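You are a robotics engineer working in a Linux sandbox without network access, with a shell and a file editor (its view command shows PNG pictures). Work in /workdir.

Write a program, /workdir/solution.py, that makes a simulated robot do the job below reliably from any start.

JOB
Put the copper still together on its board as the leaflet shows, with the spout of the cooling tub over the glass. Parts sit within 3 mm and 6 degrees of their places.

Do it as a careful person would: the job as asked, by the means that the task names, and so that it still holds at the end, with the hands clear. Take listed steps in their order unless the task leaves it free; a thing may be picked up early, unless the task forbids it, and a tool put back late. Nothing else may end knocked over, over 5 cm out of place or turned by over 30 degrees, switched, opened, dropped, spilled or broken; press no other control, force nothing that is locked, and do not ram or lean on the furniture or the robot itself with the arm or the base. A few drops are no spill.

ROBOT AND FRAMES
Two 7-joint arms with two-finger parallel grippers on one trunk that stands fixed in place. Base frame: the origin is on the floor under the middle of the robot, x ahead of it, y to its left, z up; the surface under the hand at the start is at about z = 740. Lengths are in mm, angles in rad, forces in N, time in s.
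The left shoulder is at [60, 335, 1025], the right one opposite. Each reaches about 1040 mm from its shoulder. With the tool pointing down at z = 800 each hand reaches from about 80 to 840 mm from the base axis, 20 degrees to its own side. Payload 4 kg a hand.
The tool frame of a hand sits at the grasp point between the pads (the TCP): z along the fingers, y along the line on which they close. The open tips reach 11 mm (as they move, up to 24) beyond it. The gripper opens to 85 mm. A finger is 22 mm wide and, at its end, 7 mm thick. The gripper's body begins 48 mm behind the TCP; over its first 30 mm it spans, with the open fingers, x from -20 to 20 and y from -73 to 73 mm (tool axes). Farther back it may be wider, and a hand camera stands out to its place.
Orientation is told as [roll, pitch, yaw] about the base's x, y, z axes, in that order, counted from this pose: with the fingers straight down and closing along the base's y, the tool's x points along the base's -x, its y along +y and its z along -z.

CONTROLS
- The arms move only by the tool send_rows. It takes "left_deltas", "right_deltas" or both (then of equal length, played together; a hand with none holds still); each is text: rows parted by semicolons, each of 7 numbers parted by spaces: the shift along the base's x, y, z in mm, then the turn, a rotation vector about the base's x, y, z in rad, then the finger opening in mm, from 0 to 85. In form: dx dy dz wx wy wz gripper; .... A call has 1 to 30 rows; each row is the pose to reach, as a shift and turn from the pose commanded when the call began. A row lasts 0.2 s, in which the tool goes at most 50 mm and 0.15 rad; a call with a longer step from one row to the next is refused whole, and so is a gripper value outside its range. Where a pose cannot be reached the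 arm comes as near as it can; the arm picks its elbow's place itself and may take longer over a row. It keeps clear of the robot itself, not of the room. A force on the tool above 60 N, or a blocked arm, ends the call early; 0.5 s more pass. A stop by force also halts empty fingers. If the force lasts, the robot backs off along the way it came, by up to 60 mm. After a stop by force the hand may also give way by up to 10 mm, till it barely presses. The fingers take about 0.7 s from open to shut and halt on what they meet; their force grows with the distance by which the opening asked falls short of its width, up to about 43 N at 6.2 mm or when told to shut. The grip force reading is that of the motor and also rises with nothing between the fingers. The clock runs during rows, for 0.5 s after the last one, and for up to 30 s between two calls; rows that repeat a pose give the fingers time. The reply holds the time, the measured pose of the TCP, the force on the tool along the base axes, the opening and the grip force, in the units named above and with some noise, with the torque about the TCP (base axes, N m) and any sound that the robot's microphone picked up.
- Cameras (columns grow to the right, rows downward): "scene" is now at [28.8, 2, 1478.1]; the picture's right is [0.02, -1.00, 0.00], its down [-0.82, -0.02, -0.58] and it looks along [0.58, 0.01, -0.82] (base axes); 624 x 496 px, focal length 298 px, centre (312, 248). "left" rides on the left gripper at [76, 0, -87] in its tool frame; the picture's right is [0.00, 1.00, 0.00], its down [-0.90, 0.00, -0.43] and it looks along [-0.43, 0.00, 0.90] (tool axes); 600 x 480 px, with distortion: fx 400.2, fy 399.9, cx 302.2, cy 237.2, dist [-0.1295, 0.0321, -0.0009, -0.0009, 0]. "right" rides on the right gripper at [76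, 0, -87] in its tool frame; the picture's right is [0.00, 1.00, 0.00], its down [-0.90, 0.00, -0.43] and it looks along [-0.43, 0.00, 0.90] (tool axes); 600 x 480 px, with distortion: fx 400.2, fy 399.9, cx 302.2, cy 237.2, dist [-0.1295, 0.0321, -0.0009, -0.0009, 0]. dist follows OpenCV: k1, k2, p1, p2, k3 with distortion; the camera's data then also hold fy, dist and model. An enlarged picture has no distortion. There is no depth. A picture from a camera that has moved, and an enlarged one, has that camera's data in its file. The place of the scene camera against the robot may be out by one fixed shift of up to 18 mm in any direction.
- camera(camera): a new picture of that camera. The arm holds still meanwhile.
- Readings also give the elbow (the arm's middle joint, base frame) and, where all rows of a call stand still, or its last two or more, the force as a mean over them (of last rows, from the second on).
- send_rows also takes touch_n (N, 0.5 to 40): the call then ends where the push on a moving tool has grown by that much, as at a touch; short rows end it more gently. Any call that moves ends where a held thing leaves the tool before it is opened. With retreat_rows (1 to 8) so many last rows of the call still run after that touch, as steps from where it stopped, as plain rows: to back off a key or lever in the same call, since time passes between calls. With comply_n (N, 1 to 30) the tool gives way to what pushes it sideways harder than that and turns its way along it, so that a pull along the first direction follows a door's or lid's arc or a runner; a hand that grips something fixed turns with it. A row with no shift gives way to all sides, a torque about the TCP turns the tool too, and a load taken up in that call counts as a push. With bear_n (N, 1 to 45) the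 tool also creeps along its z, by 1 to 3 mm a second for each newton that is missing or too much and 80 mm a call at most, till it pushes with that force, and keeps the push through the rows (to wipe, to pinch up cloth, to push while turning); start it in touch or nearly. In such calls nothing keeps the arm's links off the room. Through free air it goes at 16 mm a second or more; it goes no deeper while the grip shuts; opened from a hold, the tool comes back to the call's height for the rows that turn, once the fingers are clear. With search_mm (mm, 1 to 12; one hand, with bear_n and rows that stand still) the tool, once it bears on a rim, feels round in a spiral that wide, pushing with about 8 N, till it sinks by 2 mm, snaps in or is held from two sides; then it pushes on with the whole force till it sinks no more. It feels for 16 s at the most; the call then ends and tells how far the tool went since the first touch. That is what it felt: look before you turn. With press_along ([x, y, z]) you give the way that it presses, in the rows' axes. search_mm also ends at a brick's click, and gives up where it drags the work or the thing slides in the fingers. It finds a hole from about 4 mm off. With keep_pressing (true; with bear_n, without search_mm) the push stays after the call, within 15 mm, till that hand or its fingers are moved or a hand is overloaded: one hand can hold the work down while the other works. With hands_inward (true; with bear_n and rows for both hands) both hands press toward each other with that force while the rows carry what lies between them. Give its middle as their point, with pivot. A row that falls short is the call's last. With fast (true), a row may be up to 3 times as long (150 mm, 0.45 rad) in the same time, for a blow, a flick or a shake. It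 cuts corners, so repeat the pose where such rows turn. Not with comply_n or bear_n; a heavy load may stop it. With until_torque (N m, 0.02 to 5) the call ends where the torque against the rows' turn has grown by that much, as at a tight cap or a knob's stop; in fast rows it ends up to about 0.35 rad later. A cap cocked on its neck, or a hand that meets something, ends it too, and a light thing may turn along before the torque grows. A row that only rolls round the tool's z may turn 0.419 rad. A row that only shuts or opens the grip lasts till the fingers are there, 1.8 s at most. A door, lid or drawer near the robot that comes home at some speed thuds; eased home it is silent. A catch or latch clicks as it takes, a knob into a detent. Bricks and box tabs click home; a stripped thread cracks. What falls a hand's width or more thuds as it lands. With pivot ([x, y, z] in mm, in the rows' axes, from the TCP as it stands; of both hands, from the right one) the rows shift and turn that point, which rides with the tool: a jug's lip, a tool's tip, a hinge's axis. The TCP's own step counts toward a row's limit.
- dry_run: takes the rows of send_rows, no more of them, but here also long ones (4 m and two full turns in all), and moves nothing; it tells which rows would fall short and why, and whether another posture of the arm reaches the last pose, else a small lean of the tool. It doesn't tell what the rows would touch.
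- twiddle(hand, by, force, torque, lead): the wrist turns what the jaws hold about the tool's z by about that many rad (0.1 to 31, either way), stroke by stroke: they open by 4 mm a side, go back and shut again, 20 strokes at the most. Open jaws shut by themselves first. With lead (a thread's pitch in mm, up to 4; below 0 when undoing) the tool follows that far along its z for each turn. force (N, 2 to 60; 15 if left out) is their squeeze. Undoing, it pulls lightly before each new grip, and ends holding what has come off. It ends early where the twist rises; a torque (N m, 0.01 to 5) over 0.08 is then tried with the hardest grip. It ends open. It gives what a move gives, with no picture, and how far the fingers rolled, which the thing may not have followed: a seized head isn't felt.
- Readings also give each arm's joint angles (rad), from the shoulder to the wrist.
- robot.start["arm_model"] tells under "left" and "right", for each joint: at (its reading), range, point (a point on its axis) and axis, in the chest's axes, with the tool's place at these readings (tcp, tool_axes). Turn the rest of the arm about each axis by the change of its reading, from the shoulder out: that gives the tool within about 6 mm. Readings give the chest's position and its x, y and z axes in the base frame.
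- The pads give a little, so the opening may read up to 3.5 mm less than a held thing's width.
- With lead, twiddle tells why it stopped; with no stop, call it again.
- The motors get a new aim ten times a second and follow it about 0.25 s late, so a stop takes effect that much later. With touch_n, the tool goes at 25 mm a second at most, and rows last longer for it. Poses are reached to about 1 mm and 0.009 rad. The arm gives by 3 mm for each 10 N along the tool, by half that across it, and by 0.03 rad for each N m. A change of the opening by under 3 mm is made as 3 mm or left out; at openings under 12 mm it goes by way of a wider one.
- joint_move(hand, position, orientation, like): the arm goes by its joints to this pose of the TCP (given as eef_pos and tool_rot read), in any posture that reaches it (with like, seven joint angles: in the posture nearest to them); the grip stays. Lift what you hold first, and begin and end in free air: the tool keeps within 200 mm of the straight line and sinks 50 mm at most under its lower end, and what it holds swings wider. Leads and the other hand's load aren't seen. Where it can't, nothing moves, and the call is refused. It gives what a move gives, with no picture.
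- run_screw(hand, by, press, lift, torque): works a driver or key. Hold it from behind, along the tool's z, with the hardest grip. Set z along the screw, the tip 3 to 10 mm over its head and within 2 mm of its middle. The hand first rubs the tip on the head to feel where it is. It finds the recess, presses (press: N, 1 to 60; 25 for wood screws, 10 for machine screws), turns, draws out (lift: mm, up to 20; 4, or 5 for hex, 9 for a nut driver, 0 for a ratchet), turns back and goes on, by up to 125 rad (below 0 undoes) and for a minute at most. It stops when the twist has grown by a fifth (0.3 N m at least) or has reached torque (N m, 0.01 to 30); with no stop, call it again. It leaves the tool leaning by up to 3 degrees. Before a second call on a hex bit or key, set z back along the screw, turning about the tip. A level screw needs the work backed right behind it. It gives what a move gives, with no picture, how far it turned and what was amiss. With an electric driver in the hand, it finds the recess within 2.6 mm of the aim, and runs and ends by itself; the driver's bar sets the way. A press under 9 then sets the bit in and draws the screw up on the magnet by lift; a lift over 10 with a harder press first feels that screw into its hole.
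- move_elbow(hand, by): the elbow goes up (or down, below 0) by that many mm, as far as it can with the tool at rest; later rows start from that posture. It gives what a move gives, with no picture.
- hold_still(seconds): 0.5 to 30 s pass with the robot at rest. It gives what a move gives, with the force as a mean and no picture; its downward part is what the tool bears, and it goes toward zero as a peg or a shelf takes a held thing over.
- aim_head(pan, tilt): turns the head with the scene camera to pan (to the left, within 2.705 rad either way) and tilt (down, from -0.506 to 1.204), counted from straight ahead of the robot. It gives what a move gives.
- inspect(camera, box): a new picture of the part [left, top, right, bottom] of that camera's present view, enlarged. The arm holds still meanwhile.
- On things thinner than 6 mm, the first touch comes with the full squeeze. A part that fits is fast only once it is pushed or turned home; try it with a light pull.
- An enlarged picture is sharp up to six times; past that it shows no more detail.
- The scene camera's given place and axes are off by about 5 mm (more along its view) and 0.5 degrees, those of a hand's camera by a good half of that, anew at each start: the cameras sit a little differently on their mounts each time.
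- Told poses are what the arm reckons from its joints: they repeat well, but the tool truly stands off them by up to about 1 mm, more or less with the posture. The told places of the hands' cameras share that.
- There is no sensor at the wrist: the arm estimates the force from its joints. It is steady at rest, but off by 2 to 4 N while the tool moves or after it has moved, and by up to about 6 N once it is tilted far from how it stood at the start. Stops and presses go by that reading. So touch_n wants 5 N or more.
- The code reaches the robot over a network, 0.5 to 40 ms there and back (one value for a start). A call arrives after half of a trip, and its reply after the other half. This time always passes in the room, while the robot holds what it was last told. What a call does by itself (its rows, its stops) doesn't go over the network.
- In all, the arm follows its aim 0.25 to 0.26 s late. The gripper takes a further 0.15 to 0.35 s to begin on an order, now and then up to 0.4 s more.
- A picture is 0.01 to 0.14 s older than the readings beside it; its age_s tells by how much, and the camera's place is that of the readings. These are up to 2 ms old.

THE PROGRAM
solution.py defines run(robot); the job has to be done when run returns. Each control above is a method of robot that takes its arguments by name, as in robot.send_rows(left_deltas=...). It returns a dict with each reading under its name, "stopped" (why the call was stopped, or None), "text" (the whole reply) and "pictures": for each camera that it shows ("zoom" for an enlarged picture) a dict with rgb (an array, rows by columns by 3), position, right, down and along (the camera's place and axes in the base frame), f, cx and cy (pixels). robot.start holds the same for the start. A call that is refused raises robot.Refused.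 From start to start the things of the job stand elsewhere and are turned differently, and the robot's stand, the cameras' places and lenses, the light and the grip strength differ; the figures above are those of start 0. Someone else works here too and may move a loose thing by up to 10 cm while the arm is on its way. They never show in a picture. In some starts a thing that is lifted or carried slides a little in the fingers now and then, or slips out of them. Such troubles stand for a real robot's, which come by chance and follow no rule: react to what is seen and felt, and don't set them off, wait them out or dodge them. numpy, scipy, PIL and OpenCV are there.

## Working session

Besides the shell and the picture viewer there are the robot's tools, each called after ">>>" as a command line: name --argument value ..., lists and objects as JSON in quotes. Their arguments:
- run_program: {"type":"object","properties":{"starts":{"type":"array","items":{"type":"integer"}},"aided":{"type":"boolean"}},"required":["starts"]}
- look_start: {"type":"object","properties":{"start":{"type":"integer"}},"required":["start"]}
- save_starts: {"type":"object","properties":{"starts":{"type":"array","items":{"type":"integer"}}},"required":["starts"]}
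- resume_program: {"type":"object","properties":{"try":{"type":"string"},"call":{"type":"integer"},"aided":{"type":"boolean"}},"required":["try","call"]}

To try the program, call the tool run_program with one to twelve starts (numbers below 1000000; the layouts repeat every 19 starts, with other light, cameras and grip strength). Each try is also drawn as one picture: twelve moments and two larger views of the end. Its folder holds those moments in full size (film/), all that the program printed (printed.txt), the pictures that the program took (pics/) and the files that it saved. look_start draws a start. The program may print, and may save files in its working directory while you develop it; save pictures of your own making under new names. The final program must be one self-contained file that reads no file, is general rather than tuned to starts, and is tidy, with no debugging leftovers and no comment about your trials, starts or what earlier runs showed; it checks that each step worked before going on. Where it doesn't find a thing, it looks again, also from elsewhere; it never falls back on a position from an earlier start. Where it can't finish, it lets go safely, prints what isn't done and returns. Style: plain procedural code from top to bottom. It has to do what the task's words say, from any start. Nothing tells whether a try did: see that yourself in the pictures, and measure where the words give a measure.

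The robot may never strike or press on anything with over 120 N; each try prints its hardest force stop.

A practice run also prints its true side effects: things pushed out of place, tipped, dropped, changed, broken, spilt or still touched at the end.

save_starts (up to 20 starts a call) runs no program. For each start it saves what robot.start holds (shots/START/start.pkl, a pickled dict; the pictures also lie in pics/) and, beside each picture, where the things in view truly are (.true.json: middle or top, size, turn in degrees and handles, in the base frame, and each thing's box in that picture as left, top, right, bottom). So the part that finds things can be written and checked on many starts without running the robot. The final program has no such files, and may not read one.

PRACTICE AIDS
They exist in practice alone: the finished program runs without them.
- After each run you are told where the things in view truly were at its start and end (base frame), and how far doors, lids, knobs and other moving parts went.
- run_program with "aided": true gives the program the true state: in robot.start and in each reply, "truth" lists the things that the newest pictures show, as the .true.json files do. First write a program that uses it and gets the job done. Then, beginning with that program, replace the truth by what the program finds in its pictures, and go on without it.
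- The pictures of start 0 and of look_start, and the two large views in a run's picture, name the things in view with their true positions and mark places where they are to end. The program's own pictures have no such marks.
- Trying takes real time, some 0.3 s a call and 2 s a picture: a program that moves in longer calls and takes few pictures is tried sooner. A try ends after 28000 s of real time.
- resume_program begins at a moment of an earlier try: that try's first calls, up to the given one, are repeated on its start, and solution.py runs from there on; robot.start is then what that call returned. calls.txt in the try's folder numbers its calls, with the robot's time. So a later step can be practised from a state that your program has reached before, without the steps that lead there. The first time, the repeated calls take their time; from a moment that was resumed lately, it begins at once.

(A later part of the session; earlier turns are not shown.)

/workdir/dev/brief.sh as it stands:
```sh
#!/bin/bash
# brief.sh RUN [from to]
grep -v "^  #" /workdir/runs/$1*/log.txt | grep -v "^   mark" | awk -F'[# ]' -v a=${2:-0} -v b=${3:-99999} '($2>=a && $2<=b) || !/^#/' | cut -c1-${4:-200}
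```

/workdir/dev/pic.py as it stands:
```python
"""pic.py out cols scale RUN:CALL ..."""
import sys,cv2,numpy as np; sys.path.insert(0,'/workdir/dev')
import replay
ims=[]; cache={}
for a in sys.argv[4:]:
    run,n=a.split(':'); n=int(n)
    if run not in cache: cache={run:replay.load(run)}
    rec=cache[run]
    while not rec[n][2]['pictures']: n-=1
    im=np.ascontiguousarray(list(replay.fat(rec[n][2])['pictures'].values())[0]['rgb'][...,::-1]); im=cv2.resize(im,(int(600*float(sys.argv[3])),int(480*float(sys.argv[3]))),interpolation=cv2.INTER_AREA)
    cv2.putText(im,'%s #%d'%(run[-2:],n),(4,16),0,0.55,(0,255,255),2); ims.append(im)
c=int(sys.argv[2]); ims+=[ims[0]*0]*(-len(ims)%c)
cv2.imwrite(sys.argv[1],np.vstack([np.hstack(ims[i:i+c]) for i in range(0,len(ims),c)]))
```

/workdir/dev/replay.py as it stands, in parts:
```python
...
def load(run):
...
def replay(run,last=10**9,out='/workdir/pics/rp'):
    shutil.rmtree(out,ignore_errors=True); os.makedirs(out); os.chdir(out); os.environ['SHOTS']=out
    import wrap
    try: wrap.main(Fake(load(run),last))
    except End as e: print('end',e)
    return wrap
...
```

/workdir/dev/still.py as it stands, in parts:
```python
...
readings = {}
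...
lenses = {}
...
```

View /workdir/start0/pics/000_scene.png

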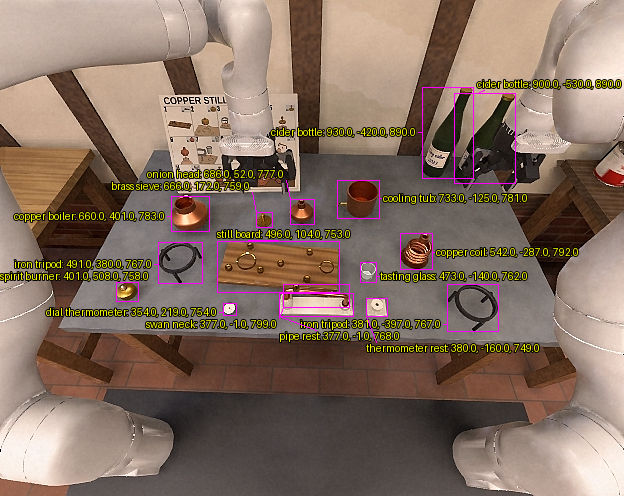

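```bash
cd /workdir && ls runs/021_start61 runs/021_start61/film | head -40; dev/brief.sh 021_start61 | tail -60
```

```text
runs/021_start61:
calls.txt
film
film.png
log.txt
pics
printed.txt
rec.pkl
solution.py

runs/021_start61/film:
00_0s.png
01_42s.png
02_81s.png
03_132s.png
04_185s.png
05_266s.png
06_363s.png
07_499s.png
08_646s.png
09_799s.png
10_938s.png
11_1092s.png
#419 inhand tub 0.68 change ([-0.0, 0.0, -0.3], [0.4, 0.0, -0.6]) ([-0.9, 0.1, 0.9], 0.0)
#419 PLAN tub 0 right 5.2 depth 7 tipz 52.5 lean [0.05, 0.06] span/bend/roll/twist [[649.0, 590.0], [1.2, 1.2], [0.5, -1.6], [-0.0, 0.0]]  0.1s
#423 inhand tub 0.68 change ([0.4, 0.6, -0.1], [0.1, 0.0, -0.4]) ([-0.9, 0.6, 1.1], 1.0)
#425 still 0.55 change ([0.1, 1.0, -0.0], [0.0, -0.0, -0.4]) ([0.3, 0.7, -0.0], -1.0)
#433 PUT tub
#435 examine tub True 1 views [0.65, 0.65] ([472.9, -46.6, 804.5], [0.0, -0.0, -89.0]) ([-0.8, -0.1, 0.5], 0.0) off ([0.4, 0.2, -0.0], [-0.0, 0.0, -0.4])
#448 examine coil True 3 views [0.52, 0.52, 0.6, 0.53, 0.53, 0.6, 0.53, 0.52, 0.52] ([596.0, -238.4, 740.0], [-0.0, -0.0, -65.3]) ([-1.0, -0.4, -0.0], -0.0) off 
#448 PLAN coil 0 right 24 depth 69.4 tipz 78.0 lean [0.0, 0.0] span/bend/roll/twist [[559.0, 543.0], [1.0, 1.1], [-0.0, -0.8], [-0.0, -0.0]]  0.7s
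#452 track coil right True 0.64 ([596.5, -238.2, 740.0], [0.0, -0.0, -65.6]) ([-0.5, -0.2, -0.0], -1.0)
#456 track coil right True 0.63 ([596.2, -238.0, 740.0], [0.0, -0.0, -65.8]) ([-0.8, -0.0, -0.0], -1.0)
#463 inhand coil 0.66 change ([-0.1, 0.2, -0.5], [-0.1, 0.0, -0.1]) ([-0.1, -0.0, 0.4], -1.0)
#463 PLAN coil 0 right 24 depth 69.4 tipz 77.3 lean [0.0, 0.0] span/bend/roll/twist [[565.0, 544.0], [1.0, 1.1], [-0.0, -0.9], [-0.0, -0.0]]  0.1s
#467 inhand coil 0.55 change ([0.6, 0.1, 0.0], [-0.1, -0.1, 0.3]) ([0.0, 0.6, 0.6], -1.0)
#469 still 0.55 change ([0.2, -0.2, -0.0], [0.0, -0.0, 0.2]) ([0.2, 0.6, -0.0], -0.0)
#477 PUT coil
#479 examine coil True 1 views [0.44, 0.44] ([472.9, -46.8, 816.7], [-0.0, 0.0, -88.6]) ([-0.1, 0.2, 0.7], -1.0) off ([0.3, 0.2, -0.0], [-0.0, 0.0, -0.2])
#483 examine neck True 1 views [0.69, 0.69] ([323.8, -7.4, 748.0], [0.0, -0.0, -89.0]) ([-1.2, -0.4, 0.0], 0.0) off 
#483 PLAN neck 0 right 11.5 depth 12.3 tipz 53.5 lean [0.0, 0.0] span/bend/roll/twist [[435.0, 612.0], [0.7, 1.3], [0.7, 0.9], [-0.0, -0.0]]  0.2s
#487 track neck right True 0.77 ([324.0, -6.9, 748.0], [0.0, -0.0, -89.0]) ([-1.0, 0.1, 0.0], -0.0)
#491 track neck right True 0.64 ([324.2, -7.6, 748.0], [0.0, 0.0, -89.0]) ([-0.8, -0.6, 0.0], -0.0)
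#498 inhand neck 0.72 change ([1.1, -1.3, -2.0], [-0.6, 0.1, 0.2]) ([-0.3, 0.8, 1.8], -0.0)
#498 PLAN neck 0 right 11.5 depth 12.3 tipz 51.4 lean [0.0, 0.01] span/bend/roll/twist [[439.0, 613.0], [0.7, 1.3], [0.7, 0.9], [-0.0, 0.0]]  0.1s
#500 DROP neck [373.0, -42.0, 941.0]
#500 PRINT Trying again: the neck slipped out of the fingers
#516 review [] [0.55, 0.62, 0.66, 0.64, 0.75, 0.53, 0.69]
#520 seek neck right False 0.21 
#520 fallen right [(0.49, [328.0, -71.0, 751.0], 85), (0.47, [326.0, -73.0, 748.0], 90), (0.41, [329.0, -72.0, 768.0], 105)] 32s
#533 examine neck True 3 views [0.67, 0.66, 0.57, 0.53, 0.67, 0.61, 0.61, 0.61, 0.45, 0.62, 0.63, 0.63, 0.63, 0.63, 0.63] ([329.3, -70.5, 753.5], [-82.7, 1.2, -76.9]) ('TILT 82/83 mid', [-0.2, -0.3, -
#533 PRINT Trying again: there is no way to move the neck
#549 examine neck True 3 views [0.66, 0.66, 0.63, 0.63, 0.63, 0.63, 0.63, 0.63, 0.63] ([329.6, -70.7, 753.2], [-82.5, 1.3, -76.9]) ('TILT 82/82 mid', [0.1, -0.5, -0.2]) off 
#549 PRINT Trying again: there is no way to move the neck
#565 examine neck True 3 views [0.67, 0.67, 0.62, 0.62, 0.62, 0.64, 0.64, 0.64, 0.64] ([329.3, -70.5, 753.2], [-82.3, 1.2, -77.0]) ('TILT 82/82 mid', [-0.2, -0.4, -0.1]) off 
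#565 PRINT Trying again: there is no way to move the neck
#581 examine neck True 3 views [0.66, 0.66, 0.62, 0.62, 0.62, 0.64, 0.64, 0.64, 0.64] ([329.3, -70.4, 753.7], [-82.7, 1.2, -76.9]) ('TILT 82/83 mid', [-0.2, -0.3, 0.1]) off 
#581 PRINT Trying again: there is no way to move the neck
#597 examine neck True 3 views [0.66, 0.66, 0.62, 0.62, 0.62, 0.65, 0.65, 0.65, 0.65] ([329.4, -70.5, 753.6], [-82.6, 1.2, -76.9]) ('TILT 82/83 mid', [-0.0, -0.4, 0.0]) off 
#597 PRINT Trying again: there is no way to move the neck
#613 examine neck True 3 views [0.66, 0.66, 0.63, 0.63, 0.63, 0.64, 0.64, 0.64, 0.64] ([329.3, -70.4, 753.7], [-82.8, 1.3, -76.9]) ('TILT 82/83 mid', [-0.2, -0.2, -0.0]) off 
#613 PRINT Trying again: there is no way to move the neck
#629 examine neck True 3 views [0.66, 0.66, 0.62, 0.62, 0.62, 0.65, 0.65, 0.65, 0.65] ([329.5, -70.4, 753.4], [-82.6, 1.2, -76.9]) ('TILT 82/83 mid', [-0.0, -0.3, -0.1]) off 
#629 PRINT Trying again: there is no way to move the neck
#645 examine neck True 3 views [0.66, 0.66, 0.62, 0.62, 0.61, 0.65, 0.65, 0.65, 0.65] ([329.2, -70.4, 753.5], [-82.5, 1.1, -76.9]) ('TILT 82/82 mid', [-0.3, -0.3, 0.1]) off 
#645 PRINT Trying again: there is no way to move the neck
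#661 examine neck True 3 views [0.67, 0.67, 0.63, 0.63, 0.63, 0.63, 0.63, 0.63, 0.63] ([329.5, -70.4, 753.5], [-82.8, 1.3, -76.8]) ('TILT 82/83 mid', [-0.0, -0.2, -0.1]) off 
#661 PRINT Trying again: there is no way to move the neck
#677 examine neck True 3 views [0.65, 0.65, 0.63, 0.63, 0.63, 0.65, 0.65, 0.65, 0.65] ([329.4, -70.5, 753.6], [-82.5, 1.1, -76.9]) ('TILT 82/83 mid', [-0.1, -0.4, 0.1]) off 
#677 PRINT Trying again: there is no way to move the neck
#693 examine neck True 3 views [0.66, 0.66, 0.62, 0.62, 0.62, 0.64, 0.64, 0.64, 0.64] ([329.5, -70.5, 753.9], [-82.8, 1.2, -76.9]) ('TILT 82/83 mid', [0.0, -0.4, 0.2]) off 
#693 PRINT Trying again: there is no way to move the neck
#709 examine neck True 3 views [0.66, 0.66, 0.62, 0.62, 0.62, 0.63, 0.63, 0.63, 0.63] ([329.5, -70.5, 753.2], [-82.4, 1.3, -76.9]) ('TILT 82/82 mid', [0.0, -0.4, -0.1]) off 
#709 PRINT Trying again: there is no way to move the neck
#725 examine neck True 3 views [0.67, 0.67, 0.63, 0.63, 0.63, 0.65, 0.65, 0.65, 0.65] ([329.4, -70.4, 753.6], [-82.6, 1.2, -76.9]) ('TILT 82/83 mid', [-0.1, -0.3, 0.0]) off 
#725 PRINT Trying again: there is no way to move the neck
#741 examine neck True 3 views [0.66, 0.66, 0.62, 0.62, 0.62, 0.64, 0.64, 0.64, 0.64] ([329.3, -70.5, 753.6], [-82.5, 1.2, -76.9]) ('TILT 82/83 mid', [-0.1, -0.4, 0.1]) off 
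#741 PRINT Trying again: there is no way to move the neck
#757 examine neck True 3 views [0.66, 0.66, 0.63, 0.63, 0.63, 0.65, 0.65, 0.65, 0.65] ([329.4, -70.3, 753.7], [-83.0, 1.2, -76.9]) ('TILT 82/83 mid', [-0.0, -0.1, -0.3]) off 
#757 PRINT Trying again: there is no way to move the neck
#765 PRINT Not in place: neck, thermometer
VERDICT BAD ['neck', 'thermometer'] burn 0.3/0 trip 1.2/0 trip 0.9/0 boil 1.2/0 siev 1.7/0 head 1.4/0 glas 1.0/0 tub 1.1/1 coil 0.7/0 neck 209.2/82 ther 352.2/53 rss 350 t 1092
real 1241 s
```

```bash
cd /workdir && cp -r src old/src3 && cp dev/still.py old/still3.py && cat dev/dl.py && cat > dev/t30.py <<'E'
"""dump planner states of a run"""
import sys; sys.path.insert(0,'/workdir/dev')
import replay,pickle,copy,os,numpy as np
import still as S
import wrap
run=sys.argv[1]; out=[]
def snap(what,*a):
    rd={k:v for k,v in S.readings.items() if k not in('pictures','truth','text')}
    out.append(copy.deepcopy(dict(n=wrap.NP[0],what=what,args=a,things=S.things,built=S.built,missing=S.missing,held=S.held,aims=S.aims,openings=S.openings,readings=rd,table=S.table,mounts=S.mounts,lenses={h:{k:v for k,v in l.items() if k!='rgb'} for h,l in S.lenses.items()})))
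    pickle.dump(out,open('/workdir/dev/states_%s.pkl'%run,'wb'))
f0=S.plan
def plan(n,d,**k): snap('plan',n,d); return f0(n,d,**k)
S.plan=plan
f1=S.travel
def travel(robot,hand,goal):
    try: return f1(robot,hand,goal)
    except S.Trouble as t:
        if 'no way' in str(t): snap('travel',hand,goal)
        raise
S.travel=travel
replay.replay(run,int(sys.argv[2]),'/tmp/rp_'+run)
E
export OMP_NUM_THREADS=1; for r in 60 62 63 64 65; do echo == $r; dev/brief.sh 021_start$r | grep -E "DROP|PRINT|VERD" | uniq -f1 | head -30; done
```

```text
import sys,pickle,glob,json; sys.path.insert(0,'/workdir/dev')
import still as S
from still import *
from rect import mont
np.set_printoptions(precision=2,suppress=True,linewidth=200)
KIND={'still board':'board','spirit burner':'burner','iron tripod':'tripod','copper boiler':'boiler','brass sieve':'sieve','onion head':'head','tasting glass':'glass','cooling tub':'tub','copper coil':'coil','swan neck':'neck','dial thermometer':'thermometer','cider bottle':'bottle'}
def tp(t):
    k=KIND.get(t['name'],t['name']); P=frame([*t['centre'][:2],t['foot_top_z'][0]],[0,0,np.radians(t['yaw'])])
    return k,P@frame([{'tub':-13.5,'tripod':-3.6}.get(k,0),0,0])
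def draw(v,items,gamma=0.75):
    rgb=np.asarray(v['picture']['rgb']); sc=rgb.shape[1]/v['size'][0]
    im=np.ascontiguousarray((255*(rgb/255)**gamma).astype(np.uint8))
    for n,(m,P) in enumerate(items):
        pts=outline(m,P,v,[x for j,x in enumerate(items) if j!=n],count=600)[0]
        for p in (pixels(v,place(inv(eye(v))@P,pts))+0.5)*sc-0.5: cv2.circle(im,(int(p[0]*16),int(p[1]*16)),11,(0,255,255),-1,cv2.LINE_AA,4)
    return im
SURV=sorted(glob.glob('/workdir/runs/011_*/views.pkl')+glob.glob('/workdir/runs/012_*/views.pkl'))
def stitch(pics,f=900.):
    c=pics[0]; H,W=c['rgb'].shape[:2]
    lo=np.array([-min(c['cx']/c['f'],1.2),-0.68]); hi=np.array([min(c['cx']/c['f'],1.2),0.5]); size=((hi-lo)*f).astype(int); cx,cy=-lo*f
    out=np.zeros((size[1],size[0],3),np.uint8)
    for p in pics:
        s=f/p['f']; M=np.array([[s,0,cx-0.5-s*(p['cx']-0.5)],[0,s,cy-0.5-s*(p['cy']-0.5)]])
        cv2.warpAffine(np.ascontiguousarray(p['rgb']),M,tuple(map(int,size)),out,cv2.INTER_CUBIC,cv2.BORDER_TRANSPARENT)
    return dict(c,rgb=out,f=f,cx=cx,cy=cy)
== 60
DROPS {np.str_('burner'), np.str_('tripod 2'), np.str_('head'), np.str_('boiler')}
#76 DROP burner [414.0, 362.0, 857.0]
#76 PRINT Trying again: the burner slipped out of the fingers
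#191 DROP tripod 2 [417.0, 196.0, 826.0]
#191 PRINT Trying again: the tripod 2 slipped out of the fingers
#264 DROP boiler [393.0, 200.0, 873.0]
#264 PRINT Trying again: the boiler slipped out of the fingers
#371 DROP head [561.0, -18.0, 968.0]
#371 PRINT Trying again: the head slipped out of the fingers
#530 PRINT Trying again: the coil has turned in the fingers
#628 PRINT The still is put together.
VERDICT ok burn 2.1/0 trip 1.1/0 trip 0.3/1 boil 1.3/0 siev 1.5/0 head 2.2/0 glas 0.3/0 tub 0.5/4 coil 0.8/1 neck 1.9/1 ther 2.5/0 rss 329 t 719
== 62
DROPS {np.str_('tub'), np.str_('tripod 1'), np.str_('neck'), np.str_('glass')}
#113 DROP tripod 1 [454.0, 273.0, 866.0]
#113 PRINT Trying again: the tripod 1 slipped out of the fingers
#236 PRINT Trying again: the boiler slipped out of the fingers
#298 PRINT Trying again: the sieve is not where it was
#398 DROP glass [476.0, -54.0, 827.0]
#398 PRINT Trying again: the glass slipped out of the fingers
#506 PRINT Trying again: the left hand has no way there
#560 PRINT The hands could not be taken away.
#560 PRINT Not in place: glass, tub, coil, neck, thermometer
VERDICT BAD ['glass', 'tub', 'coil', 'neck', 'thermometer'] burn 1.0/0 trip 1.6/0 trip 1.2/0 boil 1.4/0 siev 1.7/0 head 1.4/0 glas 27.4/73 tub 387.3/59 coil 238.3/28 neck 225.6/9 ther 300.5/10 rss 343
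== 63
DROPS {np.str_('tripod 2'), np.str_('coil'), np.str_('glass'), np.str_('sieve')}
#149 DROP tripod 2 [378.0, -94.0, 840.0]
#149 PRINT Trying again: the tripod 2 slipped out of the fingers
#283 DROP sieve [398.0, 56.0, 956.0]
#283 PRINT Trying again: the sieve slipped out of the fingers
#312 PRINT Trying again: there is no way to move the sieve
#560 DROP glass [398.0, -240.0, 900.0]
#560 PRINT Trying again: the glass slipped out of the fingers
#937 DROP coil [641.0, -66.0, 873.0]
#937 PRINT Trying again: the coil slipped out of the fingers
#1130 PRINT The still is put together.
VERDICT ok burn 1.0/0 trip 0.2/0 trip 1.2/0 boil 1.1/0 siev 1.4/0 head 0.5/0 glas 1.0/0 tub 0.7/0 coil 1.2/1 neck 1.4/0 ther 0.8/0 rss 331 t 1550
== 64
DROPS {np.str_('neck'), np.str_('glass'), np.str_('tub'), np.str_('sieve')}
#258 DROP sieve [424.0, -126.0, 955.0]
#258 PRINT Trying again: the sieve slipped out of the fingers
#290 PRINT Trying again: there is no way to move the sieve
#523 PRINT Not in place: sieve, head, glass, tub, coil, neck, thermometer
VERDICT BAD ['sieve', 'head', 'glass', 'tub', 'coil', 'neck', 'thermometer'] burn 0.0/0 trip 0.2/0 trip 1.7/0 boil 1.1/0 siev 208.8/119 head 300.0/0 glas 543.3/0 tub 463.4/47 coil 190.2/19 neck 242.8/
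== 65
DROPS {np.str_('burner'), np.str_('boiler'), np.str_('glass'), np.str_('neck')}
#73 DROP burner [451.0, 119.0, 817.0]
#73 PRINT Trying again: the burner slipped out of the fingers
#278 DROP boiler [456.0, 97.0, 917.0]
#278 PRINT Trying again: the boiler slipped out of the fingers
#433 DROP glass [441.0, -177.0, 831.0]
#433 PRINT Trying again: the glass slipped out of the fingers
#592 DROP neck [338.0, -67.0, 902.0]
#592 PRINT Trying again: the neck slipped out of the fingers
#622 PRINT Trying again: there is no way to move the neck
#855 PRINT Not in place: neck, thermometer
VERDICT BAD ['neck', 'thermometer'] burn 1.3/0 trip 0.4/0 trip 0.4/0 boil 0.8/0 siev 1.5/0 head 1.3/0 glas 0.4/0 tub 0.8/1 coil 0.7/1 neck 221.5/95 ther 629.8/139 rss 324 t 1254
```

```bash
cd /workdir && export OMP_NUM_THREADS=1 && (python dev/t30.py 021_start61 540; python dev/t30.py 021_start62 512;  python dev/t30.py 021_start60 100) > /tmp/a.log 2>&1 & 
cd /workdir && export OMP_NUM_THREADS=1 && (python dev/t30.py 021_start65 630; python dev/t30.py 021_start64 295; python dev/t30.py 021_start63 330) > /tmp/b.log 2>&1; sleep 20; cat /tmp/a.log /tmp/b.log; ls -la dev/states*; dev/brief.sh 021_start62 398 512 230
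```

```text
end at 541: dry_run
end at 513: send_rows
end at 101: send_rows
end at 631: send_rows
end at 296: hold_still
end at 331: send_rows
-rw-r--r-- 1 agent agent  23450 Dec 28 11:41 dev/states_021_start60.pkl
-rw-r--r-- 1 agent agent 188853 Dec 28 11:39 dev/states_021_start61.pkl
-rw-r--r-- 1 agent agent 197227 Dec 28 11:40 dev/states_021_start62.pkl
-rw-r--r-- 1 agent agent 106173 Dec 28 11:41 dev/states_021_start63.pkl
-rw-r--r-- 1 agent agent  98918 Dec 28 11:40 dev/states_021_start64.pkl
-rw-r--r-- 1 agent agent 219277 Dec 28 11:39 dev/states_021_start65.pkl
DROPS {np.str_('tub'), np.str_('tripod 1'), np.str_('neck'), np.str_('glass')}
mounts {'scene': ([-8.6, 8.2, 1.4], [0.7, -0.1, 0.1]), 'left': ([-2.6, -3.2, -3.4], [0.3, 0.0, 0.2]), 'right': ([-0.8, -2.2, -3.4], [-0.0, 0.0, 0.2])} board ([472.1, 79.7, 740.0], [0.0, -0.0, -88.6])
rss 343
#398 DROP glass [476.0, -54.0, 827.0]
#398 PRINT Trying again: the glass slipped out of the fingers
#414 review [] [0.63, 0.65, 0.65, 0.69, 0.61, 0.69, 0.61]
#418 seek glass right False 0.16 
#418 fallen right [(0.41, [432.0, -124.0, 756.0], 86), (0.41, [409.0, -145.0, 771.0], 111), (0.4, [430.0, -129.0, 752.0], 72)] 1s
#431 examine glass True 3 views [0.56, 0.26, 0.42, 0.46, 0.56, 0.58, 0.58, 0.49, 0.49, 0.58, 0.53, 0.53, 0.53, 0.53, 0.53] ([431.8, -123.2, 756.3], [85.2, 2.1, 1.2]) ('TILT 85/85 mid', [0.3, 0.1, 0.1]) off 
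#431 PLAN glass 0 right 39 depth 0 tipz 28.9 lean [0.27, 0.44] span/bend/roll/twist [[400.0, 508.0], [0.5, 1.1], [1.9, -0.2], [0.6, 0.2]] ([425.4, -159.4, 751.3], [45.0, 1.5, -89.4]) 0.9s
#436 track glass right True 0.65 ([431.8, -123.0, 756.3], [85.2, 2.1, 1.4]) ('TILT 85/85 mid', [0.4, 0.2, 0.1])
#440 track glass right True 0.63 ([431.8, -123.2, 756.3], [85.2, 2.1, 1.4]) ('TILT 85/85 mid', [0.4, 0.0, 0.1])
#447 inhand glass 0.52 change ([0.6, 0.3, -0.3], [0.1, -0.0, -0.6]) ('TILT 85/85 mid', [0.6, 0.5, 1.4])
#447 PLAN glass 0 right 39 depth 0 tipz 29.2 lean [0.27, 0.44] span/bend/roll/twist [[403.0, 507.0], [0.5, 1.1], [1.8, -0.2], [0.5, 0.2]] ([425.4, -159.4, 751.3], [45.0, 1.5, -89.4]) 0.4s
#458 seek glass right False 0.15 
#458 fallen right [(0.29, [407.0, -154.0, 756.0], 87), (0.28, [365.0, -152.0, 767.0], 96), (0.27, [403.0, -153.0, 756.0], 68)] 1s
#471 examine glass True 3 views [0.57, 0.35, 0.34, 0.57, 0.57, 0.56, 0.56, 0.57, 0.27, 0.56, 0.6, 0.6, 0.6, 0.6, 0.6] ([407.1, -155.6, 756.2], [84.7, -2.1, -95.7]) ('TILT 85/85 mid', [0.5, -0.4, 0.2]) off 
#471 PLAN glass 1 left 39 depth 5 tipz 26.1 lean [0.95, 0.52] span/bend/roll/twist [[464.0, 694.0], [0.9, 1.7], [2.8, -0.6], [1.6, 0.3]]  0.2s
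#478 track glass left True 0.62 ([406.8, -155.6, 756.2], [84.7, -2.1, -96.0]) ('TILT 85/85 mid', [0.2, -0.3, 0.2])
#482 track glass left True 0.63 ([406.4, -155.7, 756.2], [84.7, -2.1, -96.0]) ('TILT 85/85 mid', [-0.2, -0.3, 0.2])
#489 inhand glass 0.60 change ([-0.1, -0.3, -0.1], [0.0, -0.0, -0.0]) ('TILT 85/84 mid', [-0.2, 0.3, 0.2])
#489 PLAN glass 1 left 39 depth 5 tipz 25.7 lean [0.96, 0.52] span/bend/roll/twist [[458.0, 693.0], [0.9, 1.7], [2.8, -0.6], [1.6, 0.3]]  0.1s
#494 inhand glass 0.26 change ([-7.3, 1.7, -9.4], [1.2, 5.5, -2.6]) ('TILT 36/6 mid', [2.8, -19.5, 15.2])
#496 still 0.54 change ([-0.9, -0.0, 0.0], [-0.0, 0.0, 0.0]) ([-0.3, -0.1, 0.0], -0.0)
#504 PUT glass
#506 examine glass False 1 views [0.09, 0.09]
#506 PRINT Trying again: the left hand has no way there
#509 PRINT Trying again: the left hand has no way there
#512 PRINT Trying again: the left hand has no way there
VERDICT BAD ['glass', 'tub', 'coil', 'neck', 'thermometer'] burn 1.0/0 trip 1.6/0 trip 1.2/0 boil 1.4/0 siev 1.7/0 head 1.4/0 glas 27.4/73 tub 387.3/59 coil 238.3/28 neck 225.6/9 ther 300.5/10 rss 343 t 673
real 776 s
```

```bash
cd /workdir && awk '/^#496/,/^#512/' runs/021_start62/log.txt | cut -c1-420; python - <<'E'
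import sys; sys.path.insert(0,'dev')
import replay
rec=replay.load('021_start62')
for n in (494,503,504,506,507,508):
    print(n,rec[n][0],rec[n][2].get('left_joint angles'),rec[n][2].get('left_elbow'))
print(rec[0][2]['arm_model']['left'])
E
python dev/pic.py pics/a.png 3 0.8 021_start62:489 021_start62:494 021_start62:506
```

```text
#496 still 0.54 change ([-0.9, -0.0, 0.0], [-0.0, 0.0, 0.0]) ([-0.3, -0.1, 0.0], -0.0)
  #497 l 4 rows [1.1, 0.3, -20.0] -> [475.2, -59.5, 809.7] [0.06, -0.62, 1.54] w39.1 F[-2.0, 2.0, 4.0] 
  #498 l 2 rows [0.2, -0.2, -8.2] -> [475.6, -62.4, 807.6] [0.06, -0.62, 1.54] w39.1 F[-4.0, -1.0, 13.0] 
  #499 pause ([475.6, -62.7, 807.3], 39.1, [-4.0, -1.6, 12.5])
  #500 l 9 rows [0.6, 1.7, -17.5] {'touch_n': 15}-> [476.5, -62.5, 793.0] [0.05, -0.61, 1.54] w38.9 F[-2.0, -3.0, 16.0] 
  #501 pause ([476.6, -62.4, 792.9], 38.9, [-2.1, -2.7, 15.7])
  #502 l 1 rows [0.0, 0.0, 0.0] -> [476.5, -62.3, 792.8] [0.05, -0.62, 1.54] w49.2 F[-1.0, -0.0, 1.0] 
  #503 pause ([476.6, -62.3, 792.9], 49.2, [-0.7, -0.1, 0.9])
  #504 l 6 rows [2.0, -31.6, 44.9] -> [478.1, -91.0, 829.3] [0.04, -0.6, 1.53] w49.2 F[-1.0, 1.0, 2.0] 
#504 PUT glass
  #505 pause ([478.0, -90.9, 829.2], 49.2, [-1.2, 0.8, 1.5])
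#506 examine glass False 1 views [0.09, 0.09]
#506 PRINT Trying again: the left hand has no way there
  #507 l 1 rows [0.0, 0.0, 0.0] -> [478.0, -90.9, 829.2] [0.04, -0.6, 1.53] w59.2 F[-1.0, 1.0, 1.0] 
  #508 pause ([478.0, -90.9, 829.2], 59.2, [-1.2, 0.7, 1.4])
  #509 l 6 rows [0.8, -22.5, 33.0] {'touch_n': 15}-> [478.0, -90.9, 829.2] [0.04, -0.6, 1.53] w59.2 F[-1.0, 1.0, 2.0]  left hand out of reach, approached as far as the arm can: row 1 (row 1: joint 6 at its end (1 is at the shoulder); short by 6.0 mm and 0.017 rad)
#509 PRINT Trying again: the left hand has no way there
  #510 l 1 rows [0.0, 0.0, 0.0] -> [478.0, -90.9, 829.2] [0.04, -0.6, 1.53] w69.1 F[-1.0, 1.0, 2.0] 
  #511 pause ([478.0, -90.9, 829.2], 69.1, [-1.2, 0.7, 1.6])
  #512 l 6 rows [0.8, -22.5, 33.0] {'touch_n': 15}-> [476.8, -93.7, 834.8] [0.04, -0.59, 1.53] w69.1 F[-1.0, 0.0, 2.0]  left hand out of reach, approached as far as the arm can: row 2 (row 2: joint 6 at its end (1 is at the shoulder); short by 8.0 mm and 0.0 rad)
#512 PRINT Trying again: the left hand has no way there
494 inspect None None
503 hold_still [0.84, 1.365, -0.456, 0.48, 0.735, 1.897, 0.55] [339.1, 27.9, 1114.0]
504 send_rows [1.009, 1.431, 0.885, 0.162, -0.475, 2.07, 0.824] [288.9, -18.9, 1079.1]
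506 inspect None None
507 send_rows [1.011, 1.431, 0.885, 0.162, -0.475, 2.07, 0.824] [288.9, -18.9, 1079.1]
508 hold_still [1.011, 1.431, 0.885, 0.162, -0.475, 2.07, 0.824] [288.9, -18.9, 1079.1]
{'at': [-0.38607, 0.52726, -0.83078, 1.50587, 0.39776, 1.28369, 2.65133], 'range': [[-3.05433, 3.05433], [-2.19911, 2.19911], [-3.05433, 3.05433], [0.03491, 2.53073], [-3.05433, 3.05433], [-2.04204, 2.04204], [-3.05433, 3.05433]], 'point': [[60.0, 330.0, -128.4], [58.0, 335.0, 0.0], [153.6, 380.7, 181.8], [249.5, 415.1, 366.0], [423.8, 315.5, 309.5], [513.4, 267.6, 279.6], [513.4, 267.4, 112.1]], 'axis': [[0.0, 0.0, -1.0], [-0.3766, 0.9264, 0.0], [0.4661, 0.1895, 0.8642], [0.3372, 0.865, -0.3715], [0.8465, -0.4513, -0.2825], [0.4704, 0.8824, 0.0001], [0.0006, -0.0003, -1.0]], 'slides': [False, False, False, False, False, False, False], 'tcp': [513.5, 267.3, -29.9], 'tool_axes': [[-1.0, -0.0004, -0.0006], [-0.0004, 1.0, -0.0003], [0.0006, -0.0003, -1.0]]}
```

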